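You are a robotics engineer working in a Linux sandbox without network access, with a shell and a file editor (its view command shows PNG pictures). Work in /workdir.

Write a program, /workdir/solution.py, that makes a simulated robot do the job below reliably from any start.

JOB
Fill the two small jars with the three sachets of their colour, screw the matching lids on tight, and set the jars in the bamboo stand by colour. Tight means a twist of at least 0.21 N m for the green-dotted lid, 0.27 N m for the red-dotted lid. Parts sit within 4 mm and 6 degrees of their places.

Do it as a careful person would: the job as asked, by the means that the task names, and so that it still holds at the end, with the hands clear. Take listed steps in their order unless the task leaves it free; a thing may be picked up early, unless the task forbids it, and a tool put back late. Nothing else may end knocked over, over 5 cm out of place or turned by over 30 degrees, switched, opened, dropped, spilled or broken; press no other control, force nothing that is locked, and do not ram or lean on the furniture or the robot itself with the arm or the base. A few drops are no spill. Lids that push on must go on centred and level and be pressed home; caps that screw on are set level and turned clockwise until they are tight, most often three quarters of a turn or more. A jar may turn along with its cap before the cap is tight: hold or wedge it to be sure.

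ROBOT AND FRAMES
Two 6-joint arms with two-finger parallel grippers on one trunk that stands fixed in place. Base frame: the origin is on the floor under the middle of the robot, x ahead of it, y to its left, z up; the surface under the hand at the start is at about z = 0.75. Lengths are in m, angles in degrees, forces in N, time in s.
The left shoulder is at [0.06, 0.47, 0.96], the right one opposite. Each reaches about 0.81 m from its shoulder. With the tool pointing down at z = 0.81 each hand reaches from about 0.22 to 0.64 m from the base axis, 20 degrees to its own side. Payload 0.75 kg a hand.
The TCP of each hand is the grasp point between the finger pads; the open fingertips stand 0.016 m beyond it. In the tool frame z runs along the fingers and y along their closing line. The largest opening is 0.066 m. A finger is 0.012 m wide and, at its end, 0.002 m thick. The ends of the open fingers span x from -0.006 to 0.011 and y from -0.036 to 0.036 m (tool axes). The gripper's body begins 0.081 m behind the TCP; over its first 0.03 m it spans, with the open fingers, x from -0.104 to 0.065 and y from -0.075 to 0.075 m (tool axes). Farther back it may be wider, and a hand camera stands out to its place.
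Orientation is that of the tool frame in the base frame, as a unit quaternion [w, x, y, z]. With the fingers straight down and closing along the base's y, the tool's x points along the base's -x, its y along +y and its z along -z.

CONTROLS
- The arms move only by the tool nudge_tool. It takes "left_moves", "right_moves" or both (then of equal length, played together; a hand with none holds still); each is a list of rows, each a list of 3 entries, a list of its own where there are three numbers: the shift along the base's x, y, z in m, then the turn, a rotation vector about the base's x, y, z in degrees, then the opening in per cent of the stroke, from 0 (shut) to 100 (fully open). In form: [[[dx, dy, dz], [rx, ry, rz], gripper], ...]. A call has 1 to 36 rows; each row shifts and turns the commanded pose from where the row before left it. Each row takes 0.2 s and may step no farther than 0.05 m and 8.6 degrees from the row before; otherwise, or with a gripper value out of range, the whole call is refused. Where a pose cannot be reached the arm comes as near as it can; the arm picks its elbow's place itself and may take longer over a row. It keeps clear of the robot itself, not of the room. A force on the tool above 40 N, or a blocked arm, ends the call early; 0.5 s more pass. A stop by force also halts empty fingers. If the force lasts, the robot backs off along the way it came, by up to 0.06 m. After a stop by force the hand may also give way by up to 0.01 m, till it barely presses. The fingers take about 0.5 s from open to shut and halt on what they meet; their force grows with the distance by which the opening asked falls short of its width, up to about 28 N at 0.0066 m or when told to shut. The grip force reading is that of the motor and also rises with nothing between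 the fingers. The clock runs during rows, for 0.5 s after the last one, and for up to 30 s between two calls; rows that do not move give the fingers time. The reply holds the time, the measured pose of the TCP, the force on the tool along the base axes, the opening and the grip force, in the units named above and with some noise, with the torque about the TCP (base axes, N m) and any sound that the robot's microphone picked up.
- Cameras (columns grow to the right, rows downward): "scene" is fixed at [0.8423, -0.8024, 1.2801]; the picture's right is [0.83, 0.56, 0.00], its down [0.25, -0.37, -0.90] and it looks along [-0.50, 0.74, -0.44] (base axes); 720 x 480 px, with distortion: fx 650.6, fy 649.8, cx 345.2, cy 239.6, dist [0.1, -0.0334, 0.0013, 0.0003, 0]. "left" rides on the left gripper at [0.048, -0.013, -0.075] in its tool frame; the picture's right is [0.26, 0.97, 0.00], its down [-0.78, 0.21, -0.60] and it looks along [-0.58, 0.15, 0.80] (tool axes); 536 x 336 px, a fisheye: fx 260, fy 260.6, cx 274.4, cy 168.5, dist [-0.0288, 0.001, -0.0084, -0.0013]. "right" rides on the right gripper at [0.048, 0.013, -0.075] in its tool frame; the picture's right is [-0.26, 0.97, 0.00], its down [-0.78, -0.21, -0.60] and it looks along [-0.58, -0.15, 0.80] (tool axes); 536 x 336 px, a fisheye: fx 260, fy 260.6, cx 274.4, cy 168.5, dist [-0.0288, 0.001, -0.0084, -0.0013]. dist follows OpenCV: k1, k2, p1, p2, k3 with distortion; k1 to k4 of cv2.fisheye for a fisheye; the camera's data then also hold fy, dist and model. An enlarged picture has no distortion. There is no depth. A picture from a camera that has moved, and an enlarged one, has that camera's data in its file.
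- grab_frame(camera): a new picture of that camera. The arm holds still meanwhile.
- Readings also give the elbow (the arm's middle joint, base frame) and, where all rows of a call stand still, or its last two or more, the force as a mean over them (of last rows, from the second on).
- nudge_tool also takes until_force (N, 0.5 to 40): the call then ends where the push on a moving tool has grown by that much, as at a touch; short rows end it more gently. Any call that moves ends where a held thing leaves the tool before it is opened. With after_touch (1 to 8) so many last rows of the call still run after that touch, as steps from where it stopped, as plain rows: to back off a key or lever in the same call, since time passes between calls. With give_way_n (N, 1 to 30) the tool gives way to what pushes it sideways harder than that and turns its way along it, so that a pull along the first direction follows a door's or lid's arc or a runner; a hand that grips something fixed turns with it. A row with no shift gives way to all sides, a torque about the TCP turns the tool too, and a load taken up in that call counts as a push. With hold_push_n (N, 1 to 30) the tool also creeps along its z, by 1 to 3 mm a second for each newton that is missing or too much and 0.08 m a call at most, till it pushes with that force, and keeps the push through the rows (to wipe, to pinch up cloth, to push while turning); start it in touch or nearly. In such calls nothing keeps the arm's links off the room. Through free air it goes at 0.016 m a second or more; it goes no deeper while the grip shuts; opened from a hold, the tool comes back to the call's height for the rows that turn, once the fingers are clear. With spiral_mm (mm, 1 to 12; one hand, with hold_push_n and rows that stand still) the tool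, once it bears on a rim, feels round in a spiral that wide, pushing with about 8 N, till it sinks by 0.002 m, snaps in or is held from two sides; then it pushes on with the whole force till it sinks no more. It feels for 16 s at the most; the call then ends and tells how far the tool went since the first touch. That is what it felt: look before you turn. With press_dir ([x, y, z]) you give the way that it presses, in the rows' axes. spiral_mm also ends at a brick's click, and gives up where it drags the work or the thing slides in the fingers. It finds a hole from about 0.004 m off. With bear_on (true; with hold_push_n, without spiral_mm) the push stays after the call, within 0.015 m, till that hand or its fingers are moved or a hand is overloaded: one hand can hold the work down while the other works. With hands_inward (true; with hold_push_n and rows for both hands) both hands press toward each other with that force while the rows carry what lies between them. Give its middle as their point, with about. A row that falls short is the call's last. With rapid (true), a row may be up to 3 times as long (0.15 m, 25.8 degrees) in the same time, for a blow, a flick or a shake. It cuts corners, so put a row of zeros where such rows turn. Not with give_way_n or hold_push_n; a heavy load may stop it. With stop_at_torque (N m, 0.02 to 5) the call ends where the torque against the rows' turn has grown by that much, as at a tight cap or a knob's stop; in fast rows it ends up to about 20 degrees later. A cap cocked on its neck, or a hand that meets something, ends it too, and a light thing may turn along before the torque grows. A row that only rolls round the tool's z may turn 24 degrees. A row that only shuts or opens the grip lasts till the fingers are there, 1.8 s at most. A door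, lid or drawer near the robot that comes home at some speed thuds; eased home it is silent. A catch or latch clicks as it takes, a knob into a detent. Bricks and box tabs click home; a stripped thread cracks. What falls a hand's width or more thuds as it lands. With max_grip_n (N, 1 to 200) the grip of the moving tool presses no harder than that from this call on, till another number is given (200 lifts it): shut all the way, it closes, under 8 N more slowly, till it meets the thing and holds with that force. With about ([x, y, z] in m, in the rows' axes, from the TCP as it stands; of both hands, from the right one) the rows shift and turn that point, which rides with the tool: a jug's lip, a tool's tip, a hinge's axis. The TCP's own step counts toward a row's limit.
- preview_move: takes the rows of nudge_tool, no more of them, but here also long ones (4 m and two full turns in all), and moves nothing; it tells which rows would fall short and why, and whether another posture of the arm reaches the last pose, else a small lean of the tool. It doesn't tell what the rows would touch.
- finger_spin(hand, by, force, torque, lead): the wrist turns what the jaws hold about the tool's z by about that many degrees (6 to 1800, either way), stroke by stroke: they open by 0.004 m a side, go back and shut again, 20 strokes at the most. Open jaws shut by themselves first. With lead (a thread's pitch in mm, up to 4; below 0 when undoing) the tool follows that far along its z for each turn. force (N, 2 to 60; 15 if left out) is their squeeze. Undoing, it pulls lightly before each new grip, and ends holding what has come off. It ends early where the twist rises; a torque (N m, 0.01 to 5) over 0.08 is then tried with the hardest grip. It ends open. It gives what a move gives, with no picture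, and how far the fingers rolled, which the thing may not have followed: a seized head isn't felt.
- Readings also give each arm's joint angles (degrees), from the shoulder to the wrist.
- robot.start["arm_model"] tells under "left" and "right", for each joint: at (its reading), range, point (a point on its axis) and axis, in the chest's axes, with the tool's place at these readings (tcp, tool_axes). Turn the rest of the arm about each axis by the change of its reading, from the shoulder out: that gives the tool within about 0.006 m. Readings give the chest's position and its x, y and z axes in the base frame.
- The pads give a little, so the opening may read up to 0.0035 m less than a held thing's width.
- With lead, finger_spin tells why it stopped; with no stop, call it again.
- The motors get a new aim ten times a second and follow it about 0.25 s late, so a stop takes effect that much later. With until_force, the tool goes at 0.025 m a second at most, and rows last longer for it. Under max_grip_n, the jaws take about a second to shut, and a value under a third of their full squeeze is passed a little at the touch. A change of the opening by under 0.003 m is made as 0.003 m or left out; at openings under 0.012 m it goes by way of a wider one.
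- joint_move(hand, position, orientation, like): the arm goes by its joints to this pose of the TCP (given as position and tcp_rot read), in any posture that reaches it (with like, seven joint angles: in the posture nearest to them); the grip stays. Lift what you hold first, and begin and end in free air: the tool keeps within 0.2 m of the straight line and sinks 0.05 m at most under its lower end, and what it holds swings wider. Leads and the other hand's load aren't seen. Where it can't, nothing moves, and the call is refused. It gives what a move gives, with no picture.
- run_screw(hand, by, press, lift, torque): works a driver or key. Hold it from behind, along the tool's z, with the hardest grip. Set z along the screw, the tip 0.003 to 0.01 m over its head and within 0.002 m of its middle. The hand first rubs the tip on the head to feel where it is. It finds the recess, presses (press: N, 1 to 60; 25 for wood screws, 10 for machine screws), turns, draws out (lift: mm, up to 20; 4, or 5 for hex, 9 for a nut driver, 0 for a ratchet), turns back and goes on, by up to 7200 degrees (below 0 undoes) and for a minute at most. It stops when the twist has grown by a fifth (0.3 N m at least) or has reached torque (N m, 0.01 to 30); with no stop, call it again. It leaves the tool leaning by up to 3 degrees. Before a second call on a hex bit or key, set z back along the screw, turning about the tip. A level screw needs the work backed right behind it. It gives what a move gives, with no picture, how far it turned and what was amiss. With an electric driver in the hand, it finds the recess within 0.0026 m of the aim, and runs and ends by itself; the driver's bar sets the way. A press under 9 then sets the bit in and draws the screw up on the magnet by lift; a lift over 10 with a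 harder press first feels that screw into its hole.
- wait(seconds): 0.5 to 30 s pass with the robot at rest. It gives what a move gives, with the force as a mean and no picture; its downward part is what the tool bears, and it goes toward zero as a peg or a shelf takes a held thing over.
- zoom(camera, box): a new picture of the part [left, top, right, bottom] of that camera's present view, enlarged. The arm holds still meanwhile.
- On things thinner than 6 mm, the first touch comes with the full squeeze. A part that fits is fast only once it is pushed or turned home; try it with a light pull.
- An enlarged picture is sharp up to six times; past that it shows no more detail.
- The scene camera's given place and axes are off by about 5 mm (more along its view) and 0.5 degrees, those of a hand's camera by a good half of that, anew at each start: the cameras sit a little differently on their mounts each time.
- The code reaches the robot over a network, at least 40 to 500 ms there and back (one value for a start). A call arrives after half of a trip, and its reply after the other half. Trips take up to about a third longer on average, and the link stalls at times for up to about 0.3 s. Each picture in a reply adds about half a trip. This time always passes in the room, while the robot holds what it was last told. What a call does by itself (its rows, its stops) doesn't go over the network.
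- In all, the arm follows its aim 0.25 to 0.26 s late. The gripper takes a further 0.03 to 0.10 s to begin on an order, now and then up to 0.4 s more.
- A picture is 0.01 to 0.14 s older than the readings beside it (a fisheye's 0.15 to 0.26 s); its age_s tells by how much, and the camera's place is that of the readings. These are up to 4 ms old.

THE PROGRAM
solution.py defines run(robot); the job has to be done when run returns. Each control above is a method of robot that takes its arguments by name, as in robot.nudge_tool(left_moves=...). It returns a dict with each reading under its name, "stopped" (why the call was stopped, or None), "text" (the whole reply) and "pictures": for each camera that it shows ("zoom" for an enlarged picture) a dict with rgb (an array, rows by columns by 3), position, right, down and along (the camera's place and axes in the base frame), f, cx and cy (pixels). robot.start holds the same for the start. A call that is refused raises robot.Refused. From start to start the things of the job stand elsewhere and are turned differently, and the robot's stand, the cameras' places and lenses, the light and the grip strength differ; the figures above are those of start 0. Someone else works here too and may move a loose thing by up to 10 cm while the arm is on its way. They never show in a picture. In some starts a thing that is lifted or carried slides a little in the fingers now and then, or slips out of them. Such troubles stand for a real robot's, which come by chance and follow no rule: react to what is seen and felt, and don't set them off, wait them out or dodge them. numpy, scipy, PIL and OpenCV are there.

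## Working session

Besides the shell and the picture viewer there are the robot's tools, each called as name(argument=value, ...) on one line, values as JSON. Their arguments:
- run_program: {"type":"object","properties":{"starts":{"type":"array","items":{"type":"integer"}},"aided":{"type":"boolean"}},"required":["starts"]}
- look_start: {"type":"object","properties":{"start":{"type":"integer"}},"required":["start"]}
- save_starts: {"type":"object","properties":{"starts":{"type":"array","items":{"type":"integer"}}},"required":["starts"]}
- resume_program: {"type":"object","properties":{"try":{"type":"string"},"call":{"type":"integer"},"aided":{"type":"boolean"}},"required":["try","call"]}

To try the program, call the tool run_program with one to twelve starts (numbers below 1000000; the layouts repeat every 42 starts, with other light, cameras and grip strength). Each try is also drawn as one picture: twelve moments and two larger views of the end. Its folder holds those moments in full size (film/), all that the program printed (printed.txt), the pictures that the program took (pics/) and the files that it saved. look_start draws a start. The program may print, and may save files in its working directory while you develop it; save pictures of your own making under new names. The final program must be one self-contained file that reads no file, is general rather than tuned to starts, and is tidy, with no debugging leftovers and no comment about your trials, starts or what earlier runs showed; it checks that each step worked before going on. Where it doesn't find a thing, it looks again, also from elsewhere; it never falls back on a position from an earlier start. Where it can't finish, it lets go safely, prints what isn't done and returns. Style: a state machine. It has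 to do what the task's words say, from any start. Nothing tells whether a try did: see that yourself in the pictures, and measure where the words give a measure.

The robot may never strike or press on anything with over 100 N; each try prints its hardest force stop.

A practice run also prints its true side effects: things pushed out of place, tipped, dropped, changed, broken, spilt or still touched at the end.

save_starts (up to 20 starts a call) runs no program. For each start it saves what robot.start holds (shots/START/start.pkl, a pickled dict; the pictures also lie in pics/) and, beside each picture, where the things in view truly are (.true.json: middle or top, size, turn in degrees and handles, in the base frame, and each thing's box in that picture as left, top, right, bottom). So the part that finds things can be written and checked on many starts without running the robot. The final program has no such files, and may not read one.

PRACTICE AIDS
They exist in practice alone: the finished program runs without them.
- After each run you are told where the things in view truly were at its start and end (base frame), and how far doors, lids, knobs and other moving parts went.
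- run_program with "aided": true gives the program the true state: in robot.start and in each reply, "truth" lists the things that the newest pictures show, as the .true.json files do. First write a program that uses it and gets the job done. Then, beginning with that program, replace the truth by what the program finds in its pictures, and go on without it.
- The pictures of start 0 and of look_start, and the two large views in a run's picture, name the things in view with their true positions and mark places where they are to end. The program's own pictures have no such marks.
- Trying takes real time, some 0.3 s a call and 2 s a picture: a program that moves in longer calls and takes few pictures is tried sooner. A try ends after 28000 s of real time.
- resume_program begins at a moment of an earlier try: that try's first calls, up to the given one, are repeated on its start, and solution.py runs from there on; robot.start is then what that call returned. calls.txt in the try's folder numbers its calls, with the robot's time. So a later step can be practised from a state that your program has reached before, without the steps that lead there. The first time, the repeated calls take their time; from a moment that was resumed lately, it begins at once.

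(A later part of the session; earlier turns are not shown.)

```bash
cd /workdir && cat src/00_base.py src/10_picture.py
```

```text
"""Fill two jars with tea sachets, screw their lids on tight and set them in the bamboo stand.

The right hand carries the jars and turns the lids. The left hand brings the sachets and steadies each
jar while its lid is turned. The things are found with the hand cameras, and the same sightings correct
the arms' readings. Lengths are in metres, angles in radians and poses are 4 x 4 matrices.
"""
import functools
import heapq
import itertools

import cv2
import numpy as np
from scipy.spatial import ConvexHull

DEG = np.pi / 180
MM = 0.001
X, Y, Z = np.eye(3)
COLOURS = ("green", "red")
TABLE = 0.75
STROKE = 0.066


class Trouble(Exception):
    """A step did not work out."""


def require(condition, complaint):
    if not condition:
        raise Trouble(complaint)


# ---------------------------------------------------------------- geometry

def length(v):
    return np.linalg.norm(v, axis=-1)


def unit(v):
    return v / np.maximum(length(v), 1e-12)[..., None]


def rot(vector):
    return cv2.Rodrigues(np.asarray(vector, float))[0]


def rotvec(matrix):
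    skew = np.array([matrix[2, 1] - matrix[1, 2], matrix[0, 2] - matrix[2, 0], matrix[1, 0] - matrix[0, 1]]) / 2
    angle = np.arctan2(length(skew), (np.trace(matrix) - 1) / 2)
    return unit(skew) * angle if angle < 3 else cv2.Rodrigues(np.ascontiguousarray(matrix))[0].ravel()


def frame(position=(0, 0, 0), axes=np.eye(3)):
    pose = np.eye(4)
    pose[:3, :3], pose[:3, 3] = axes, position
    return pose


def turn(vector):
    return frame(axes=rot(vector))


def twist(six):
    return frame(six[:3], rot(six[3:]))


def inverse(pose):
    return frame(-pose[:3, :3].T @ pose[:3, 3], pose[:3, :3].T)


def apply(pose, points):
    return np.asarray(points) @ pose[:3, :3].T + pose[:3, 3]


def shifted(pose, shift):
    return frame(pose[:3, 3] + shift, pose[:3, :3])


def difference(to, start):
    """Shift and turn, along the base axes, that lead from one pose to another."""
    return np.r_[to[:3, 3] - start[:3, 3], rotvec(to[:3, :3] @ start[:3, :3].T)]


def stepped(pose, step):
    return frame(pose[:3, 3] + step[:3], rot(step[3:]) @ pose[:3, :3])


def adjoint(pose):
    """The matrix that carries a small shift and turn out of the frame at this pose."""
    matrix = np.kron(np.eye(2), pose[:3, :3])
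    matrix[:3, 3:] = np.cross(pose[:3, 3], pose[:3, :3].T).T
    return matrix


def eased(count):
    """Shares of a way, in steps that are shorter at both ends."""
    shares = np.arange(1, count + 1) / count
    return shares - 0.4 * np.sin(2 * np.pi * shares) / (2 * np.pi)


def wrap(angle, period=2 * np.pi):
    return (angle + period / 2) % period - period / 2


def heading(vector):
    return np.arctan2(vector[1], vector[0])


def level(angle):
    return np.array([np.cos(angle), np.sin(angle), 0])


def tilt(pose):
    return np.arccos(np.clip(pose[2, 2], -1, 1))


def apart(pose, other):
    """The distance between two poses as seen from above."""
    return length(pose[:2, 3] - other[:2, 3])


def on_table(xy, yaw=0.0):
    return frame((xy[0], xy[1], TABLE), rot(Z * yaw))


def tool_axes(yaw, pitch=0.0):
    """Fingers down and the camera facing yaw, then swung up that way by pitch."""
    return rot(Z * yaw) @ rot(-Y * pitch) @ np.diag([-1.0, 1, -1])


def backed(tool, distance=0.045):
    return tool @ frame(-Z * distance)


def ring(count):
    angles = (np.arange(count) + 0.5) * 2 * np.pi / count
    return np.stack([np.cos(angles), np.sin(angles), np.zeros(count)], 1)


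def grid(*lines):
    return np.array(list(itertools.product(*lines)), float)


def box(low, high):
    return grid(*zip(low, high))


def block(size, at=np.zeros(3)):
    return box((-0.5, -0.5, 0), (0.5, 0.5, 1)) * size + at


def cylinder(radius, height):
    return np.concatenate([ring(16) * radius * 1.02 + Z * z for z in (0, height)])


class Body:
    """A shape made of convex parts, each given by its corners. With a pose it makes a solid."""

    def __init__(self, *parts):
        self.planes, points = [], []
        for corners in parts:
            hull = ConvexHull(corners)
            self.planes.append(np.unique(hull.equations.round(5), axis=0))
            for face in hull.simplices:
                for a, b in itertools.combinations(corners[np.sort(face)], 2):
                    points.append(np.linspace(a, b, min(int(length(a - b) / 0.02), 12) + 2))
        self.points = np.unique(np.concatenate(points).round(4), axis=0)
        self.middle = (self.points.min(0) + self.points.max(0)) / 2
        self.radius = length(self.points - self.middle).max()

    def distance(self, points):
        return np.min([(points @ planes[:, :3].T + planes[:, 3]).max(-1) for planes in self.planes], axis=0)

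    def hides(self, eye, points):
        """Which of the points lie behind it as seen from the eye. What is right by the eye is its own mount."""
        hidden, nearest = np.zeros(len(points), bool), 0.025 / length(points - eye)
        for planes in self.planes:
            rates = (points - eye) @ planes[:, :3].T + 1e-12
            shares = -(planes[:, :3] @ eye + planes[:, 3]) / rates
            enter, leave = np.where(rates < 0, shares, -9).max(1), np.where(rates > 0, shares, 9).min(1)
            hidden |= (nearest < enter) & (enter < np.minimum(leave, 0.99))
        return hidden


def gap(solid, other, enough=0.05):
    """The distance between two solids, roughly so beyond enough."""
    (body, pose), (other_body, other_pose) = solid, other
    relative = inverse(other_pose) @ pose
    rough = other_body.distance(apply(relative, body.middle)) - body.radius
    if rough > enough:
        return rough
    return min(other_body.distance(apply(relative, body.points)).min(),
               body.distance(apply(inverse(relative), other_body.points)).min())


# ---------------------------------------------------------------- choosing among options

UNFIT = 1000.0


def crowding(margin):
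    """The cost of a margin: none from 25 mm up, and prohibitive under 2 mm."""
    return max(0.025 / margin - 1, 0.0) if margin > 2 * MM else UNFIT


def cheapest(options, costs):
    """The option with the least sum of costs, and that sum. costs(option) yields them one by one."""
    queue = [(0.0, number, costs(option), option) for number, option in enumerate(options)]
    while queue and queue[0][0] < UNFIT:
        total, number, rest, option = heapq.heappop(queue)
        cost = next(rest, None)
        if cost is None:
            return option, total
        heapq.heappush(queue, (total + cost, number, rest, option))
    return None, UNFIT


# ---------------------------------------------------------------- pictures

class Picture:
    """An image with its lens and with the camera's pose in the base frame."""

    def __init__(self, data):
        self.rgb = np.asarray(data["rgb"], np.float32)
        self.size = np.array(self.rgb.shape[1::-1])
        self.focal = np.array([data["f"], data.get("fy", data["f"])])
        self.centre = np.array([data["cx"], data["cy"]])
        self.fisheye = data["dist"] if data.get("model") == "fisheye" else None
        u, _, v = np.linalg.svd(np.array([data["right"], data["down"], data["along"]], float).T)
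        self.pose = frame(data["position"], u @ v)
        self.joints = None
        self._maps = {}

    @property
    def eye(self):
        return self.pose[:3, 3]

    def _radius(self, angle):
        """How far from the picture's centre a ray at this angle falls, in focal lengths."""
        if self.fisheye is None:
            return np.tan(angle)
        return angle * np.polyval([*self.fisheye[::-1], 1], angle ** 2)

    def pixels(self, points):
        local = (np.asarray(points) - self.eye) @ self.pose[:3, :3]
        aside = length(local[..., :2]) + 1e-12
        radius = self._radius(np.minimum(np.arctan2(aside, local[..., 2]), 1.4))
        return local[..., :2] * (radius / aside)[..., None] * self.focal + self.centre

    def on_plane(self, pixel, height):
        """Where the ray through a pixel meets the level plane at this height above the table."""
        aside = (pixel - self.centre) / self.focal
        angles = np.linspace(0, 1.4, 300)
        angle = np.interp(length(aside), self._radius(angles), angles)
        ray = self.pose[:3, :3] @ np.r_[unit(aside) * np.sin(angle), np.cos(angle)]
        return self.eye + ray * (TABLE + height - self.eye[2]) / min(ray[2], -0.02)

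    def contains(self, pixels, margin=4):
        return np.all((pixels >= margin) & (pixels <= self.size - 1 - margin), axis=-1)

    def map(self, kind):
        """How much each pixel looks like a kind of surface, from 0 to 1."""
        if kind not in self._maps:
            red, green, blue = np.moveaxis(np.log(cv2.GaussianBlur(self.rgb, (0, 0), 0.9) + 10), -1, 0)
            if kind == "red":
                value = (red - green - np.maximum(green - blue, 0) - 0.1) / 0.5
            elif kind == "green":
                value = (np.minimum(green - red, green - blue) - 0.03) / 0.3
            elif kind == "brown":
                table = (green - blue > 0.1) & (np.abs(red - green - 0.12) < 0.1) & (red > np.log(120))
                value = (red - green - np.median(np.append((red - green)[table], 0.1)) - 0.04) / 0.1
            elif kind == "vivid":
                value = np.maximum(np.ptp([red, green, blue], axis=0) / 0.3 - 1, (np.maximum(red, green) - np.log(220)) / 0.15)
            else:
                value = (np.log(105) - np.maximum(red, np.maximum(green, blue))) / 0.5
            self._maps[kind] = np.clip(value, 0, 1).astype(np.float32)
        return self._maps[kind]

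    def sample(self, kind, pixels):
        image = self.rgb if kind == "rgb" else self.map(kind)
        flat = np.asarray(pixels, np.float32).reshape(-1, 2)
        values = cv2.remap(image, np.resize(flat, (-(-len(flat) // 512), 512, 2)), None, cv2.INTER_LINEAR)
        return values.reshape((-1,) + image.shape[2:])[:len(flat)].reshape(np.shape(pixels)[:-1] + image.shape[2:])

    def patches(self, kind, height, least=25):
        """Where the larger patches of a kind of surface lie, if they are at this height and near the robot."""
        _, _, stats, middles = cv2.connectedComponentsWithStats((self.map(kind) > 0.5).astype(np.uint8))
        points = [self.on_plane(middle, height) for middle in middles[1:][stats[1:, cv2.CC_STAT_AREA] >= least]]
        return [point for point in points if 0.15 < point[0] < 0.85 and abs(point[1]) < 0.8]

    def edges(self, kind, pixels, normals, reach):
        """Where a surface ends along each normal, to a fraction of a pixel, and whether it plainly does."""
        steps = np.arange(-reach - 3, reach + 4.0)
        p = self.sample(kind, pixels[:, None] + normals[:, None] * steps[:, None])
        drop = p[:, :-6] + p[:, 1:-5] + p[:, 2:-4] - p[:, 4:-2] - p[:, 5:-1] - p[:, 6:]
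        best = (drop * (1 - 0.3 * (steps[3:-3] / reach) ** 2)).argmax(1)
        found = pixels + normals * steps[3:-3][best, None]
        colours = self.sample("rgb", found[:, None] + normals[:, None] * np.linspace(-4, 4, 17)[:, None])
        near, far = colours[:, :3].mean(1), colours[:, -3:].mean(1)
        share = np.einsum("ijk,ik->ij", colours - far[:, None], near - far) / (length(near - far)[:, None] ** 2 + 1)
        found += normals * (np.clip(share, 0, 1).sum(1) * 0.5 - 4.25)[:, None]
        return found, (drop.max(1) > 0.75) & self.contains(found)

    def match(self, thing, pose, reach, plane=(X, Y)):
        """Slide a thing's outline in a plane round a pose. Gives the best score, up to 1, and its pose."""
        step = max(MM, reach / 10)
        line = np.arange(-reach, reach + step / 2, step)
        shifts = (grid(line, line) @ np.array(plane))[:, None]
        scores = [np.zeros((len(shifts), 1))]
        for kind, points, outward in thing.outline(apply(inverse(pose), self.eye)):
            if len(points):
                inside, outside = (self.sample(kind, self.pixels(apply(pose, (points + outward * off)[::2]) + shifts))
                                   for off in (-1.2 * step, 1.2 * step))
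                scores.append(inside - outside)
        scores = np.concatenate(scores, 1).mean(1)
        return scores.max(), shifted(pose, shifts[scores.argmax(), 0])


class Sighting:
    """A thing's pose fitted to its edges in one picture. cover is the share of them that fit."""

    def __init__(self, picture, thing, pose, in_view, reaches=(10, 5, 3)):
        self.picture, self.pose, self.cover = picture, pose, 0.0
        prior = 1 / np.where(thing.unseen, 1e-4, [0.01, 0.01, 0.01, 0.05, 0.05, 0.1]) ** 2
        for reach in reaches:
            points, found, normals, total = self._edges(thing, in_view, reach)
            if len(points) < 14:
                self.cover = 0.0
                return
            start = self.pose

            def misses(step):
                return np.sum((picture.pixels(apply(start @ twist(step), points)) - found) * normals, 1)

            step, scale = np.zeros(6), max(reach / 5, 0.4 * thing.roughness)
            for looseness in (4, 3, 2, 1, 1, 1, 1):
                miss = misses(step)
                slopes = np.stack([(misses(step + d) - miss) / 1e-5 for d in np.eye(6) * 1e-5], 1)
                weights = 1 / (scale ** 2 + (miss / looseness) ** 2)
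                self.information = slopes.T @ (slopes * weights[:, None]) + np.diag(prior)
                drift = difference(inverse(pose) @ start @ twist(step), frame())
                step -= np.linalg.solve(self.information, slopes.T @ (miss * weights) + prior * drift)
            self.pose = start @ twist(step)
            self.cover = np.sum(np.abs(misses(step)) < thing.roughness) / total

    def _edges(self, thing, in_view, reach):
        picture, rows, total = self.picture, [np.zeros((0, 7))], 0
        for kind, points, outward in thing.outline(apply(inverse(self.pose), picture.eye)):
            if len(points) < 3:
                continue
            pixels = picture.pixels(apply(self.pose, points))
            away = picture.pixels(apply(self.pose, points + outward * MM)) - pixels
            ahead, behind = np.roll(pixels, -1, 0) - pixels, pixels - np.roll(pixels, 1, 0)
            lengths = length([ahead, behind])
            along = np.where((lengths[0] < lengths[1])[:, None], ahead, behind)
            along = np.where((lengths.max(0) < 1.3 * lengths.min(0))[:, None], ahead + behind, along)
            normals = unit(along[:, ::-1] * [1, -1])
            normals *= np.sign(np.sum(normals * away, 1))[:, None]
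            found, plain = picture.edges(kind, pixels, normals, reach)
            visible = in_view(apply(self.pose, points))
            rows.append(np.concatenate([points, found, normals], 1)[plain & visible])
            total += visible.sum()
        rows = np.concatenate(rows)
        return rows[:, :3], rows[:, 3:5], rows[:, 5:], total
```

```bash
cd /workdir && cat src/20_arm.py
```

```text
# ---------------------------------------------------------------- arms

@functools.lru_cache(maxsize=None)
def hand_body(opening_mm):
    """Fingers, rail, cameras, motor and wrist, in the tool's frame."""
    half = opening_mm / 2
    finger = np.concatenate([grid((-2, 8), (half, half + 2), [17]), grid((-22, 28), (half + 4, half + 22), (-40, -68))])
    parts = (finger, finger * (1, -1, 1), box((-30, -75, -95), (35, 75, -68)), box((35, -30, -92), (65, 30, -72)),
             box((-110, -24, -135), (17, 24, -92)), box((-35, -35, -230), (35, 35, -95)))
    return Body(*(part * MM for part in parts))


class Arm:
    """One arm with its camera. Its poses are true ones: the readings, corrected by its calibration."""

    LOW = np.array([-172, -101, 4, -172, -102, -172]) * DEG
    HIGH = np.array([172, 68, 175, 172, 123, 172]) * DEG
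    LEAST_STEP = np.array([0.05, 0.05, 0.07, 0.15, 0.12, 0.25]) * DEG
    FOREARM = Body(box((-0.02, -0.04, -0.04), (0.3, 0.04, 0.04)))
    holder = None

    def __init__(self, robot, side, pair):
        self.robot, self.side, self.pair = robot, side, pair
        model = robot.start["arm_model"][side]
        points, chest = np.array(model["point"]), np.array(robot.start["chest position"])
        self.shoulder = chest + points[1]
        self.upper, self.fore, self.hand = length(np.diff([*points[1::2], model["tcp"]], axis=0))
        self.crank = np.arccos((points[3] - points[1])[2] / self.upper) - model["at"][1] * DEG
        self.signs = np.array([1, 1, 1, 1, 1, 1] if side == "right" else [-1, 1, 1, -1, 1, -1])
        self.lens = Picture(robot.start["pictures"][side])
        self.mount = inverse(frame(chest + model["tcp"], np.array(model["tool_axes"]).T)) @ self.lens.pose
        self.errors, self.slots = np.zeros(12), None
        self.grip = 100.0
        self.lag = np.zeros((6, 2))
        self.lag_doubt = np.array([np.diag([0, slack * DEG]) ** 2 for slack in (0.05, 0.2, 0.1, 0.05, 0.08, 0.05)])
        self._read(robot.start)
        self._restart(self._lead(self.joints, 0))

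    # -- kinematics

    def links(self, q):
        """The poses of the forearm and of the tool at these joint angles."""
        waist = rot(Z * q[0])
        elbow = self.shoulder + waist @ rot(Y * (q[1] + self.crank)) @ Z * self.upper
        forearm = waist @ rot(Y * (q[1] + q[2] - np.pi / 2))
        hand = forearm @ rot(X * q[3]) @ rot(Y * q[4]) @ rot(X * q[5])
        tcp = elbow + forearm[:, 0] * self.fore + hand[:, 0] * self.hand
        return frame(elbow, forearm), frame(tcp, hand @ rot(Y * np.pi / 2))

    def forward(self, q):
        return self.links(q)[1]

    def solve(self, tool, near=None):
        """The joint angles for a tool pose, stretched toward it if it is too far."""
        to_wrist = tool[:3, 3] - tool[:3, 2] * self.hand - self.shoulder
        span, upper, fore = length(to_wrist), self.upper, self.fore
        lift = np.arccos(np.clip((upper ** 2 + span ** 2 - fore ** 2) / (2 * upper * span), -1, 1))
        bend = np.arccos(np.clip((span ** 2 - upper ** 2 - fore ** 2) / (2 * upper * fore), -1, 1))
        q = np.zeros(6)
        q[:3] = heading(to_wrist), np.arctan2(length(to_wrist[:2]), to_wrist[2]) - lift - self.crank, bend + self.crank
        m = (rot(Z * q[0]) @ rot(Y * (q[1] + q[2] - np.pi / 2))).T @ tool[:3, :3] @ rot(-Y * np.pi / 2)
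        q[3:] = np.arctan2(m[1, 0], -m[2, 0]), np.arccos(np.clip(m[0, 0], -1, 1)), np.arctan2(m[0, 1], m[0, 2])
        if np.abs(wrap(q - (0 if near is None else near)))[[3, 5]] @ (2, 1) > 1.5 * np.pi:
            q[3:] = wrap(q[3] + np.pi), -q[4], wrap(q[5] + np.pi)
        return q if near is None else near + wrap(q - near)

    def tool_at(self, q):
        return self.forward(q + self.errors[:6])

    def camera_at(self, q):
        return self.tool_at(q) @ self.mount @ twist(self.errors[6:])

    def joints_for(self, tool, near=None):
        return self.solve(tool, near) - self.errors[:6]

    def bearing(self, point):
        return heading(point - self.shoulder)

    def strain(self, q):
        """The cost of coming near the arm's full stretch or a joint's limit."""
        stretch = (self.upper + self.fore) * (1 - np.cos((q[2] - self.crank) / 2))
        return crowding(stretch) + crowding(0.3 * min((q - self.LOW).min(), (self.HIGH - q).min()))

    def wobble(self, tool):
        """The cost of working where the arm follows small moves badly: stretched out or with an awkward wrist."""
        q = self.joints_for(tool)
        return ((max(0, 72 * DEG - q[2] + self.crank) / (12 * DEG)) ** 2 + min(3, crowding(0.08 * abs(q[4])))
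                + min(3, max(0, abs(q[3]) / (8 * DEG) - 9)))

    def solids(self, q, opening=None):
        forearm, tool = self.links(q + self.errors[:6])
        return [(hand_body(round((self.opening if opening is None else opening) / MM)), tool), (self.FOREARM, forearm)]

    # -- readings

    @property
    def pose(self):
        return self.tool_at(self.joints)

    @property
    def opening(self):
        return self.reading[self.side + "_opening"]

    @property
    def torque(self):
        return np.array(self.reading[self.side + "_wrist_torque"])

    def _read(self, reply):
        self.reading = reply
        w, *v = reply[self.side + "_tcp_rot"]
        tool = frame(reply[self.side + "_position"], rot(unit(np.array(v)) * 2 * np.arctan2(length(v), w)))
        angles = np.delete(reply[self.side + "_joint angles"], 2) * DEG * self.signs
        self.joints = self.solve(tool, angles) if abs(angles[4]) > 10 * DEG and angles[2] > 25 * DEG else angles

    # -- motion

    def _lead(self, q, ways):
        """How far the command must lead each joint: against its weight, and against friction on its way."""
        upper, fore, hand = np.sin(q[1] + self.crank), np.sin(q[1] + q[2]), np.sin(q[1] + q[2] + q[4])
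        sag = np.array([0, 1.04 * upper + 0.71 * fore + 0.4 * hand, 0.05 * fore + 0.32 * hand, 0, 0.24 * hand, 0])
        slack = np.array([0.16, 0.86 + 0.45 * upper, 0.4 + 0.11 * upper, 0.08, 0.22, 0.15])
        return (ways * slack - sag) * DEG + self.lag[:, 0] + ways * self.lag[:, 1]

    def _learn_lag(self, moved, ways, misses):
        """Correct the lead of each joint that was to move by how far it has missed its goal."""
        self.lag_doubt[:, 0, 0] += (0.04 * DEG) ** 2 + (0.003 * length(moved)) ** 2
        for j in np.flatnonzero(ways):
            h = np.array([1, ways[j]])
            gain = self.lag_doubt[j] @ h / (h @ self.lag_doubt[j] @ h + (0.12 * DEG) ** 2)
            self.lag[j] += gain * np.clip(misses[j], -DEG, DEG)
            self.lag_doubt[j] -= np.outer(gain, h @ self.lag_doubt[j])

    def _restart(self, lead):
        """At the start and after a stop the command begins anew from about where the tool is."""
        self.lag[:, 0] = 0
        self.lag_doubt[:, 0, 0] += (0.3 * DEG) ** 2
        self.command = self.forward(self.joints + lead)

    def send(self, poses, **options):
        """Command poses as they are."""
        rows = []
        for pose in poses:
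            step = difference(pose, self.command)
            count = int(max(length(step[:3]) / 0.049, length(step[3:]) / (8.4 * DEG))) + 1
            shift, spin = np.round(step[:3] / count, 4), np.round(step[3:] / count / DEG, 1)
            rows += [[shift.tolist(), spin.tolist(), self.grip]] * count
            self.command = stepped(self.command, np.r_[shift, spin * DEG] * count)
        for first in range(0, len(rows), 36):
            reply = self.robot.nudge_tool(**{self.side + "_moves": rows[first:first + 36]}, **options)
            for arm in self.pair:
                arm._read(reply)
            short = [name for name in reply if "out of reach" in name]
            if reply["stopped"] or short:
                self._restart(0 if reply["stopped"] else self._lead(self.joints, 0))
                raise Trouble(f"the {self.side} arm was stopped: {reply['stopped'] or reply[short[0]]}")

    def at_rest(self, q):
        """The command that just bears the arm's weight, so that it doesn't creep on."""
        return self.forward(q + self._lead(q, 0))

    def follow(self, path, touching=False):
        """Lead the arm through a list of joint angles, one a row, making up for the joints' lag."""
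        before = q = self.joints
        ways, poses = np.zeros(6), []
        for goal in path + path[-1:] * 2:
            moving = np.abs(goal - q) > self.LEAST_STEP
            ways, q = np.where(moving, np.sign(goal - q), ways), np.where(moving, goal, q)
            poses.append(self.forward(q + self._lead(q, ways)))
        self.send(poses + [self.at_rest(q)])
        if not touching:
            self._learn_lag(q - before, ways, q - self.joints)

    def line(self, q, goal, speed=0.15):
        """Joint angles, one a row, that take the tool straight to a pose."""
        start, path = self.tool_at(q), [q]
        step = difference(goal, start)
        for share in eased(int(1.4 * max(length(step[:3]) / (0.2 * speed), length(step[3:]) / (7 * DEG))) + 1):
            ahead = self.joints_for(stepped(start, step * share), path[-1])
            path += list(np.linspace(path[-1], ahead, int(np.abs(ahead - path[-1]).max() / (10 * DEG)) + 2)[1:])
        return path[1:]

    def arc(self, q, goal):
        """Joint angles, one a row, that take the tool to a pose by turning all joints evenly."""
        change = self.joints_for(goal) - q
        count = int(np.abs(change * [2, 2, 1.5, 1, 1, 0.8]).max() / (5 * DEG)) + 1
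        return [q + change * share for share in eased(count)]

    def roll_to(self, angle):
        """Joint angles, one a row, that turn the last joint alone."""
        change = np.eye(6)[5] * (angle - self.joints[5])
        return [self.joints + change * share for share in eased(int(abs(change[5]) / (6 * DEG)) + 1)]

    def move(self, *goals, speed=0.06, touching=False):
        path = [self.joints]
        for goal in goals:
            path += self.line(path[-1], goal, speed)
        self.follow(path[1:], touching)

    def miss(self, goal):
        step = difference(goal, self.pose)
        return max(length(step[:3]), 0.1 * length(step[3:]))

    def settle(self, goal, within=MM, speed=0.06):
        """Go straight to a pose through free air and trim till it is met that nearly."""
        if self.miss(goal) > 4 * MM:
            self.move(goal, speed=speed)
        for _ in range(8):
            if self.miss(goal) < within:
                return
            self.follow([self.joints + 0.9 * (self.joints_for(goal, self.joints) - self.joints)])
        require(self.miss(goal) < within + 2 * MM, f"the {self.side} hand doesn't get to its aim")

    def set_grip(self, width, force=200):
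        self.grip = float(np.clip(100 * width / STROKE, 0, 100))
        self.send([self.command] * 3, max_grip_n=force)

    # -- camera

    def _picture(self, data):
        picture = Picture(data)
        self.joints = picture.joints = self.solve(picture.pose @ inverse(self.mount), self.joints)
        picture.pose = self.camera_at(self.joints)
        return picture

    def look(self):
        return self._picture(self.robot.grab_frame(camera=self.side)["pictures"][self.side])

    def zoom(self, points):
        """An enlarged picture of these points, as far as the camera has them in view."""
        self.lens.pose = self.camera_at(self.joints)
        pixels = np.clip(self.lens.pixels(points), 0, self.lens.size)
        half = np.clip(np.ptp(pixels, axis=0).max() / 2 + 6, 40, 160)
        middle = np.clip((pixels.min(0) + pixels.max(0)) / 2, half, self.lens.size - half)
        corners = np.clip(np.r_[middle - half, middle + half], 0, np.tile(self.lens.size, 2))
        return self._picture(self.robot.zoom(camera=self.side, box=corners.tolist())["pictures"]["zoom"])
```

```bash
cd /workdir && cat src/30_things.py src/40_scene.py src/45_table.py
```

```text
# ---------------------------------------------------------------- things

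class Thing:
    """Something whose pose is kept in the frame of its holder: a hand, another thing or (None) the room.

    Its own frame has the origin in the middle of its foot. outline(eye) lists, for an eye in that frame,
    (kind of surface, points on that surface's edge, directions that lead off the surface).
    guesses(picture) lists poses on the table where a picture may show it. roughness is how many pixels its
    edges stray from the outline, and unseen marks the shifts and turns that its outline doesn't tell.
    """

    body = width = None
    is_round, grip_force, eye_level = False, 200, 0.02
    least_cover, roughness = 0.6, 1.2

    def __init__(self, name, colour=None):
        self.name, self.colour = name, colour
        self.holder = self.anchor = self.errors = self.slots = self.taken_from = None
        self.is_missed = True

    @property
    def unseen(self):
        return 0, 0, 0, 0, 0, self.is_round

    @property
    def found(self):
        return all(link.anchor is not None for link in self.chain if isinstance(link, Thing))

    @property
    def held(self):
        """Its pose in its holder's frame."""
        return self.anchor @ twist(self.errors)

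    @property
    def pose(self):
        return self.holder.pose @ self.held if self.holder else self.held

    @property
    def chain(self):
        """Itself, its holder, that one's holder and so on."""
        links = [self]
        while links[-1].holder:
            links.append(links[-1].holder)
        return links

    def at(self, height):
        return apply(self.pose, Z * height)


def box_rim(size, eye):
    """Points and outward directions on the silhouette of a flat box that is seen from above."""
    points, outward, half = [], [], np.array(size) / 2
    for out, along, count in ((X, Y, 24), (Y, X, 40), (-X, Y, 24), (-Y, X, 40)):
        middle = out * half + Z * (0 if (eye - out * half) @ out > 0 else size[2])
        points.append(middle + np.outer(np.linspace(-0.92, 0.92, count), along * half))
        outward.append(np.tile(out, (count, 1)))
    return np.concatenate(points), np.concatenate(outward)


class Lid(Thing):
    RADIUS, HEIGHT, DOT_RADIUS, DOT_HEIGHT = 0.030, 0.016, 0.015, 0.0155
    TIGHT = {"green": 0.21, "red": 0.27}
    body, width, is_round = Body(cylinder(RADIUS, HEIGHT)), 2 * RADIUS, True

    def outline(self, eye):
        return [(self.colour, ring(72) * self.DOT_RADIUS + Z * self.DOT_HEIGHT, ring(72))]

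    def guesses(self, picture):
        return [on_table(point) for point in picture.patches(self.colour, self.DOT_HEIGHT)]


class Jar(Thing):
    RADIUS, HEIGHT, BAND = 0.0291, 0.134, (0.0627, 0.0907)
    LID_SET, LID_HOME = 0.126, 0.1215
    body, width = Body(cylinder(RADIUS, HEIGHT)), 2 * RADIUS
    is_round, least_cover, eye_level = True, 0.4, np.mean(BAND)

    def outline(self, eye):
        """The near half of its coloured band. From low down the far half shows behind the lower edge."""
        (low, high), facing = self.BAND, heading(eye)
        half = np.arccos(min(1, self.RADIUS / max(length(eye[:2]), 1e-6)))
        arc = np.array([level(facing + angle) for angle in np.linspace(-0.9, 0.9, 40) * half]) * self.RADIUS
        rims = [(high, Z)] + [(low, -Z)] * bool(eye[2] > low + 4 * MM)
        points, outward = [arc + Z * height for height, _ in rims], [np.tile(way, (40, 1)) for _, way in rims]
        for side in (level(facing - half), level(facing + half)):
            points.append(side * self.RADIUS + np.outer(np.linspace(low + 3 * MM, high - 3 * MM, 12), Z))
            outward.append(np.tile(side, (12, 1)))
        return [(self.colour, np.concatenate(points), np.concatenate(outward))]

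    def guesses(self, picture):
        points = picture.patches(self.colour, np.mean(self.BAND), 60)
        return [on_table(point + level(heading(point - picture.eye)) * 0.015) for point in points]


class Stand(Thing):
    SIZE, WELLS = (0.176, 0.084, 0.024), {"green": X * -0.047, "red": X * 0.047}
    FELT, LIP = (0.0259, 0.0062), (0.0318, 0.0242)
    body, least_cover = Body(block(SIZE)), 0.52

    def well(self, colour):
        return self.pose @ frame(self.WELLS[colour] + Z * self.FELT[1])

    def outline(self, eye):
        """In each well the edge of the felt and the part of the lip that hides it."""
        parts = []
        for colour, centre in self.WELLS.items():
            points, outward = [], []
            for (radius, height), (other_radius, other_height) in ((self.FELT, self.LIP), (self.LIP, self.FELT)):
                edge = centre + ring(60) * radius + Z * height
                crossing = eye + (edge - eye) * (other_height - eye[2]) / (height - eye[2])
                seen = length((crossing - centre)[:, :2]) < other_radius - MM
                points.append(edge[seen])
                outward.append(ring(60)[seen])
            parts.append((colour, np.concatenate(points), np.concatenate(outward)))
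        return parts

    def guesses(self, picture):
        pairs = itertools.product(*(picture.patches(colour, 0.015) for colour in COLOURS))
        return [on_table((green + red) / 2, heading(red - green)) for green, red in pairs
                if 0.075 < length(red - green) < 0.115]


class Rack(Thing):
    PLATE, POCKET = (0.172, 0.084, 0.006), (0.048, 0.018, 0.05)
    PLACES = grid((-0.056, 0, 0.056), (-0.022, 0.022), [0])
    body = Body(block(PLATE), block((0.16, 0.062, POCKET[2])))

    def outline(self, eye):
        """The rim of its plate, as far as the pockets leave it in view."""
        points, outward = box_rim(self.PLATE, eye)
        seen = ~Rack.pockets().hides(eye, points + outward * MM)
        return [("brown", points[seen], outward[seen])]

    @staticmethod
    @functools.lru_cache(maxsize=None)
    def pockets():
        return Body(*(block(np.add(Rack.POCKET, 3 * MM), place) for place in Rack.PLACES))

    def guesses(self, picture):
        return [on_table(point, yaw) for point in picture.patches("brown", 0.025, 600)
                for yaw in np.arange(-np.pi, 0, 7.5 * DEG)]


class Sachet(Thing):
    SIZE = (0.036, 0.007, 0.120)
    body, width, grip_force = Body(block(SIZE)), SIZE[1], 8
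    least_cover, roughness, unseen = 0.55, 3.0, (0, 1, 0, 1, 0, 1)

    def outline(self, eye):
        """Its long edges below the fingers, and the line where its glossy print begins above the grey seam."""
        heights = np.linspace(0.015, 0.085, 20)
        edge = np.outer(np.interp(heights, (0.015, 0.033), (0.0172, 0.0164)), X) + np.outer(heights, Z)
        foot = np.outer(np.linspace(-0.014, 0.014, 20), X) + Z * 0.0127
        return [(self.colour, np.concatenate([edge, edge * (-1, 1, 1)]), np.repeat([X, -X], 20, axis=0)),
                ("vivid", foot, np.tile(-Z, (20, 1)))]


class Fingertips(Thing):
    EDGES = np.array([[(7.8, 1.75, 16.8), (11.1, 8.65, 0.8), (1, 0, 0.3)],
                      [(-2.0, 0, 16.6), (7.8, 0, 16.8), (0, 0, 1)],
                      [(-2.0, 0, 16.6), (-7.6, 1.55, 0.6), (-1, 0, 0)]])

    def outline(self, eye):
        shares = np.linspace(0.15, 0.85, 12)[:, None]
        return [("dark", ((start + (end - start) * shares) * MM + Y * self.holder.opening / 2) * mirror,
                 np.tile(off, (12, 1))) for mirror in ((1, 1, 1), (1, -1, 1)) for start, end, off in self.EDGES]


# ---------------------------------------------------------------- what is known

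class Scene:
    """The things' poses and the errors of the arms' readings, estimated together by a Kalman filter."""

    ARM_SPREAD = np.r_[np.array([1, 0.7, 0.7, 2, 2, 2]) * DEG, [3 * MM] * 3, [0.3 * DEG] * 3]
    VIEW_NOISE = np.r_[[0.4 * MM] * 3, [0.08 * DEG] * 3]
    STANDING = np.r_[0.03, 0.03, 0.3 * MM, 0.05 * DEG, 0.05 * DEG, 0.2]
    GRIPPED = np.r_[2 * MM, 0.3 * MM, 2 * MM, 0.7 * DEG, 3 * DEG, 0.7 * DEG]
    FIXED = np.zeros(6)
    BENCH = (Body(box((-0.2, -0.8, 0.5), (0.16, 0.8, 0.83))), frame())

    def __init__(self, robot):
        self.arms = []
        self.arms += [Arm(robot, side, self.arms) for side in ("left", "right")]
        self.jars = {colour: Jar(colour + " jar", colour) for colour in COLOURS}
        self.lids = {colour: Lid(colour + "-dotted lid", colour) for colour in COLOURS}
        self.stand, self.rack = Stand("stand"), Rack("rack")
        self.sachets = [Sachet("sachet") for _ in Rack.PLACES]
        self.fingertips = {arm: Fingertips("fingertips") for arm in self.arms}
        self.loose = [self.stand, *self.lids.values(), *self.jars.values(), self.rack]
        self.things = self.loose + self.sachets
        members = self.arms + self.things + list(self.fingertips.values())
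        ends = np.cumsum([12 if member in self.arms else 6 for member in members])
        self.state, self.doubt = np.zeros(ends[-1]), np.zeros((ends[-1], ends[-1]))
        for member, first, end in zip(members, np.r_[0, ends], ends):
            member.slots, member.errors = np.arange(first, end), self.state[first:end]
        for arm, tips in self.fingertips.items():
            self.doubt[arm.slots, arm.slots] = self.ARM_SPREAD ** 2
            self.put(tips, arm, frame(), self.FIXED)
        for sachet in self.sachets:
            self.put_in_pocket(sachet)
        self.postures = {arm: arm.joints for arm in self.arms}

    # -- bookkeeping

    def put(self, thing, holder, held, spread):
        """Forget where a thing has been seen and expect it at a pose in a holder's frame."""
        thing.holder, thing.anchor, thing.errors[:] = holder, held, 0
        self.doubt[thing.slots] = self.doubt[:, thing.slots] = 0
        self.loosen(thing, spread)

    def loosen(self, thing, spread):
        """Allow for a thing's having shifted. In a hand the spread is one about the TCP."""
        lever = adjoint(inverse(thing.anchor)) if thing.holder in self.arms else np.eye(6)
        self.doubt[np.ix_(thing.slots, thing.slots)] += lever * spread ** 2 @ lever.T

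    def put_down(self, thing, pose):
        self.put(thing, None, on_table(pose[:2, 3], heading(pose[:3, 0])), self.STANDING)

    def put_in_pocket(self, sachet):
        self.put(sachet, self.rack, frame(Rack.PLACES[self.sachets.index(sachet)] + Z * Rack.PLATE[2]), self.FIXED)

    def put_in_hand(self, thing, arm):
        """The thing's x is made the way the hand faces, as far as its shape allows."""
        held = inverse(arm.pose) @ thing.pose
        facing = heading(held[2, :3] - held[0, :3])
        held = held @ turn(Z * (facing if thing.is_round else facing - wrap(facing, np.pi)))
        self.put(thing, arm, shifted(held, -Y * held[1, 3]), self.GRIPPED)
        thing.taken_from = thing.pose

    def held_by(self, holder):
        return [thing for thing in self.things if thing.holder is holder]

    def solids(self, *left_out):
        """All that is known to be in the room, but for some things or arms and whatever they hold."""
        things = [thing for thing in self.things if thing.found and not set(thing.chain) & set(left_out)]
        solids = [(thing.body, thing.pose) for thing in things if not isinstance(thing.holder, Jar) or thing in self.loose]
        return [self.BENCH] + solids + [solid for arm in self.arms if arm not in left_out for solid in arm.solids(arm.joints)]

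    # -- seeing

    def view(self, arm, picture, thing=None):
        """A test of which points a hand's picture shows, with nothing but the thing itself in the way."""
        pose = thing.pose if thing else None
        solids = [solid for solid in self.solids() if not np.array_equal(solid[1], pose)]
        blockers = [(body, inverse(pose)) for body, pose in solids + arm.solids(picture.joints)[:1]]

        def in_view(points):
            seen = picture.contains(picture.pixels(points))
            for body, back in blockers:
                seen &= ~body.hides(apply(back, picture.eye), apply(back, points))
            return seen
        return in_view

    def absorb(self, arm, thing, sighting):
        """Take in a sighting, unless it doesn't agree with what is known."""
        for each in self.arms:
            self.doubt[each.slots[:6], each.slots[:6]] += (0.08 * DEG) ** 2 * np.abs(each.joints - self.postures[each])
            self.postures[each] = each.joints
        slots = np.unique(np.concatenate([link.slots for link in [arm] + thing.chain]))
        back, before = inverse(sighting.pose) @ sighting.picture.pose, self.state.copy()

        def miss(change):
            self.state[slots] = before[slots] + change
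            return difference(back @ inverse(arm.camera_at(sighting.picture.joints)) @ thing.pose, frame())

        noise = np.linalg.inv(sighting.information) + adjoint(back) * self.VIEW_NOISE ** 2 @ adjoint(back).T
        noise += np.diag(thing.unseen)
        change = np.zeros_like(before)
        for _ in range(3):
            now = miss(change[slots])
            slopes = np.stack([(miss(change[slots] + d) - now) / 1e-6 for d in np.eye(len(slots)) * 1e-6], 1)
            surprise = slopes @ change[slots] - now
            weight = np.linalg.inv(slopes @ self.doubt[np.ix_(slots, slots)] @ slopes.T + noise)
            gain = self.doubt[:, slots] @ slopes.T @ weight
            change = gain @ surprise
        sighting.oddness = np.sqrt(surprise @ weight @ surprise)
        agrees = sighting.oddness < 7
        self.state[:] = before + change * agrees
        self.doubt -= gain @ slopes @ self.doubt[slots] * agrees
        self.doubt = (self.doubt + self.doubt.T) / 2
        return agrees

    def shown(self, arm, thing):
        """The points of a thing's outline that a hand's camera should have in view, and their share."""
        arm.lens.pose, arm.lens.joints = arm.camera_at(arm.joints), arm.joints
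        parts = thing.outline(apply(inverse(thing.pose), arm.lens.eye))
        points = apply(thing.pose, np.concatenate([part[1] for part in parts]))
        seen = self.view(arm, arm.lens, thing)(points)
        return points[seen], seen.mean()

    def rough_fit(self, picture, thing, pose, reach):
        """The best match for a thing that may have slid over the table, or slid and swivelled between the fingers."""
        if thing.holder not in self.arms:
            return picture.match(thing, pose, reach)[1]
        hand = thing.holder.pose
        poses = [hand @ turn(Y * swivel * 3 * reach) @ inverse(hand) @ pose for swivel in range(-3, 4)]
        return max((picture.match(thing, each, reach, hand[:3, [0, 2]].T) for each in poses), key=lambda match: match[0])[1]

    def sight(self, arm, thing, reach=0.008):
        """Measure a thing within reach of where it is expected. Tells whether it is there."""
        points, share = self.shown(arm, thing)
        if share < 0.25:
            return False
        picture = arm.zoom((points[:, None] + box([-reach / 2] * 3, [reach / 2] * 3)).reshape(-1, 3))
        pose = self.rough_fit(picture, thing, self.rough_fit(picture, thing, thing.pose, reach), 5 * MM)
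        sighting = Sighting(picture, thing, pose, self.view(arm, picture, thing))
        if sighting.cover < thing.least_cover:
            return False
        if not self.absorb(arm, thing, sighting):
            doubt = self.doubt.copy()
            self.loosen(thing, self.GRIPPED * 6 if thing.holder in self.arms else self.STANDING)
            if not self.absorb(arm, thing, sighting):
                self.doubt = doubt
                return False
        thing.is_missed = False
        return True

    def track(self, arm, thing):
        """Measure a thing that may have shifted a little, on the table or in the fingers."""
        if thing.holder in self.arms:
            self.loosen(thing, self.GRIPPED / 2)
        return self.sight(arm, thing) or self.sight(arm, thing, 0.035)

    def sight_fingertips(self, arm):
        tips = self.fingertips[arm]
        picture = arm.zoom(apply(arm.pose, box((-0.015, -0.048, 0), (0.018, 0.048, 0.022))))
        sighting = Sighting(picture, tips, arm.pose, lambda points: picture.contains(picture.pixels(points)), (30, 10, 4))
        return sighting.cover > 0.7 and self.absorb(arm, tips, sighting)

    def discover(self, arm, picture, thing):
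        """Search a wide picture for a thing that stands on the table, and measure it if it is there."""
        last_known = thing.found and thing.pose.copy()
        others = [other for other in self.loose if not other.is_missed and not other.holder]
        guesses = [pose for pose in thing.guesses(picture)
                   if all(other.body.distance(apply(inverse(other.pose), pose[:3, 3] + Z * 0.01)) > 0.01 for other in others)]
        matches = sorted((picture.match(thing, pose, 0.025) for pose in guesses), key=lambda match: -match[0])
        for score, pose in matches[:2]:
            if score > 0.3:
                self.put_down(thing, pose)
                if self.sight(arm, thing, 0.012):
                    return True
        thing.anchor = None
        if last_known is not False:
            self.put_down(thing, last_known)
        return False

    @staticmethod
    def colour_share(arm, colour, points):
        """The share of these points at which a hand's camera sees a colour."""
        picture = arm.zoom(points)
        return np.mean(picture.sample(colour, picture.pixels(points)) > 0.4)

    def colour_votes(self, arm, picture, sachet):
        """How much of a sachet's face shows each colour, and how much of that face is in view."""
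        toward = unit(apply(inverse(sachet.pose), picture.eye) - Z * 0.08)[1]
        face = grid(np.linspace(-0.012, 0.012, 5), [np.sign(toward) * 3.5 * MM], np.linspace(0.06, 0.104, 12))
        points = apply(sachet.pose, face)
        pixels, seen = picture.pixels(points), self.view(arm, picture, sachet)(points)
        shares = [picture.sample(colour, pixels) > 0.4 for colour in COLOURS] + [seen]
        return np.mean(np.array(shares) & seen, 1) * abs(toward)


class TableMap:
    """Where the table is bare, and where low or tall clutter may stand.

    A place is free at some height if the cameras have seen the table top's colour through it.
    """

    CELL, LOW_CLUTTER = 0.01, 0.08
    LINES = np.arange(0.1, 0.9, CELL), np.arange(-0.7, 0.7, CELL)

    def __init__(self, scene, views):
        cells, shape = grid(*self.LINES, [TABLE]), [len(line) for line in self.LINES]
        near = np.min([thing.body.distance(apply(inverse(thing.pose), cells + Z * MM)) for thing in scene.loose], 0)
        heights, votes = (0, 0.065, 0.11), np.zeros((3, len(cells)))
        for arm, picture in views:
            picture.pose = arm.camera_at(picture.joints)
            in_view, tints = scene.view(arm, picture), np.diff(np.log(picture.sample("rgb", picture.pixels(cells)) + 10))
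            seen = in_view(cells) & (unit(picture.eye - cells)[:, 2] > 0.3)
            round_things = seen & (near > 0.015) & (near < 0.04)
            if round_things.sum() > 20:
                vote = seen * np.where(length(tints - np.median(tints[round_things], 0)) < 0.14, 3, -1)
                for layer, height in zip(votes, heights):
                    behind = picture.eye + (cells - picture.eye) / (1 - height / (picture.eye[2] - TABLE))
                    layer += self._at(vote.reshape(shape), behind)
        bare = cv2.medianBlur(((votes[0] > 0) | (near < 0.008)).astype(np.uint8).reshape(shape), 5)
        table = cv2.fillConvexPoly(np.zeros_like(bare), cv2.convexHull(cv2.findNonZero(bare)), 1)
        disc = cv2.getStructuringElement(cv2.MORPH_ELLIPSE, (9, 9))
        low, tall = (cv2.morphologyEx((layer < 0).reshape(shape) & within, cv2.MORPH_OPEN, disc)
                     for layer, within in zip(votes[1:], (table, table & (1 - bare))))
        self.room, self.low, self.tall = self._depths(bare), self._depths(low), self._depths(tall)

    def _depths(self, mask):
        """How deep each cell lies in a region; below zero outside it."""
        inside, outside = (cv2.distanceTransform(part, cv2.DIST_L2, 5) for part in (mask, 1 - mask))
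        return np.clip(np.where(mask, inside - 0.5, 0.5 - outside) * self.CELL, -1, 1)

    def _at(self, layer, points):
        return layer[tuple(np.clip(np.round((points[..., i] - line[0]) / self.CELL).astype(int), 0, len(line) - 1)
                           for i, line in enumerate(self.LINES))]

    def room_at(self, points):
        """How far bare table stretches round each point."""
        return self._at(self.room, points)

    def cost(self, solids):
        """The cost of coming near clutter. It is never prohibitive, since the map is on the safe side."""
        points = np.concatenate([apply(pose, body.points) for body, pose in solids])
        low = np.minimum(self._at(self.low, points), TABLE + self.LOW_CLUTTER - points[:, 2])
        return max(0.0, max(low.max(), self._at(self.tall, points).max()) / 0.006 + 3) ** 2 / 2
```

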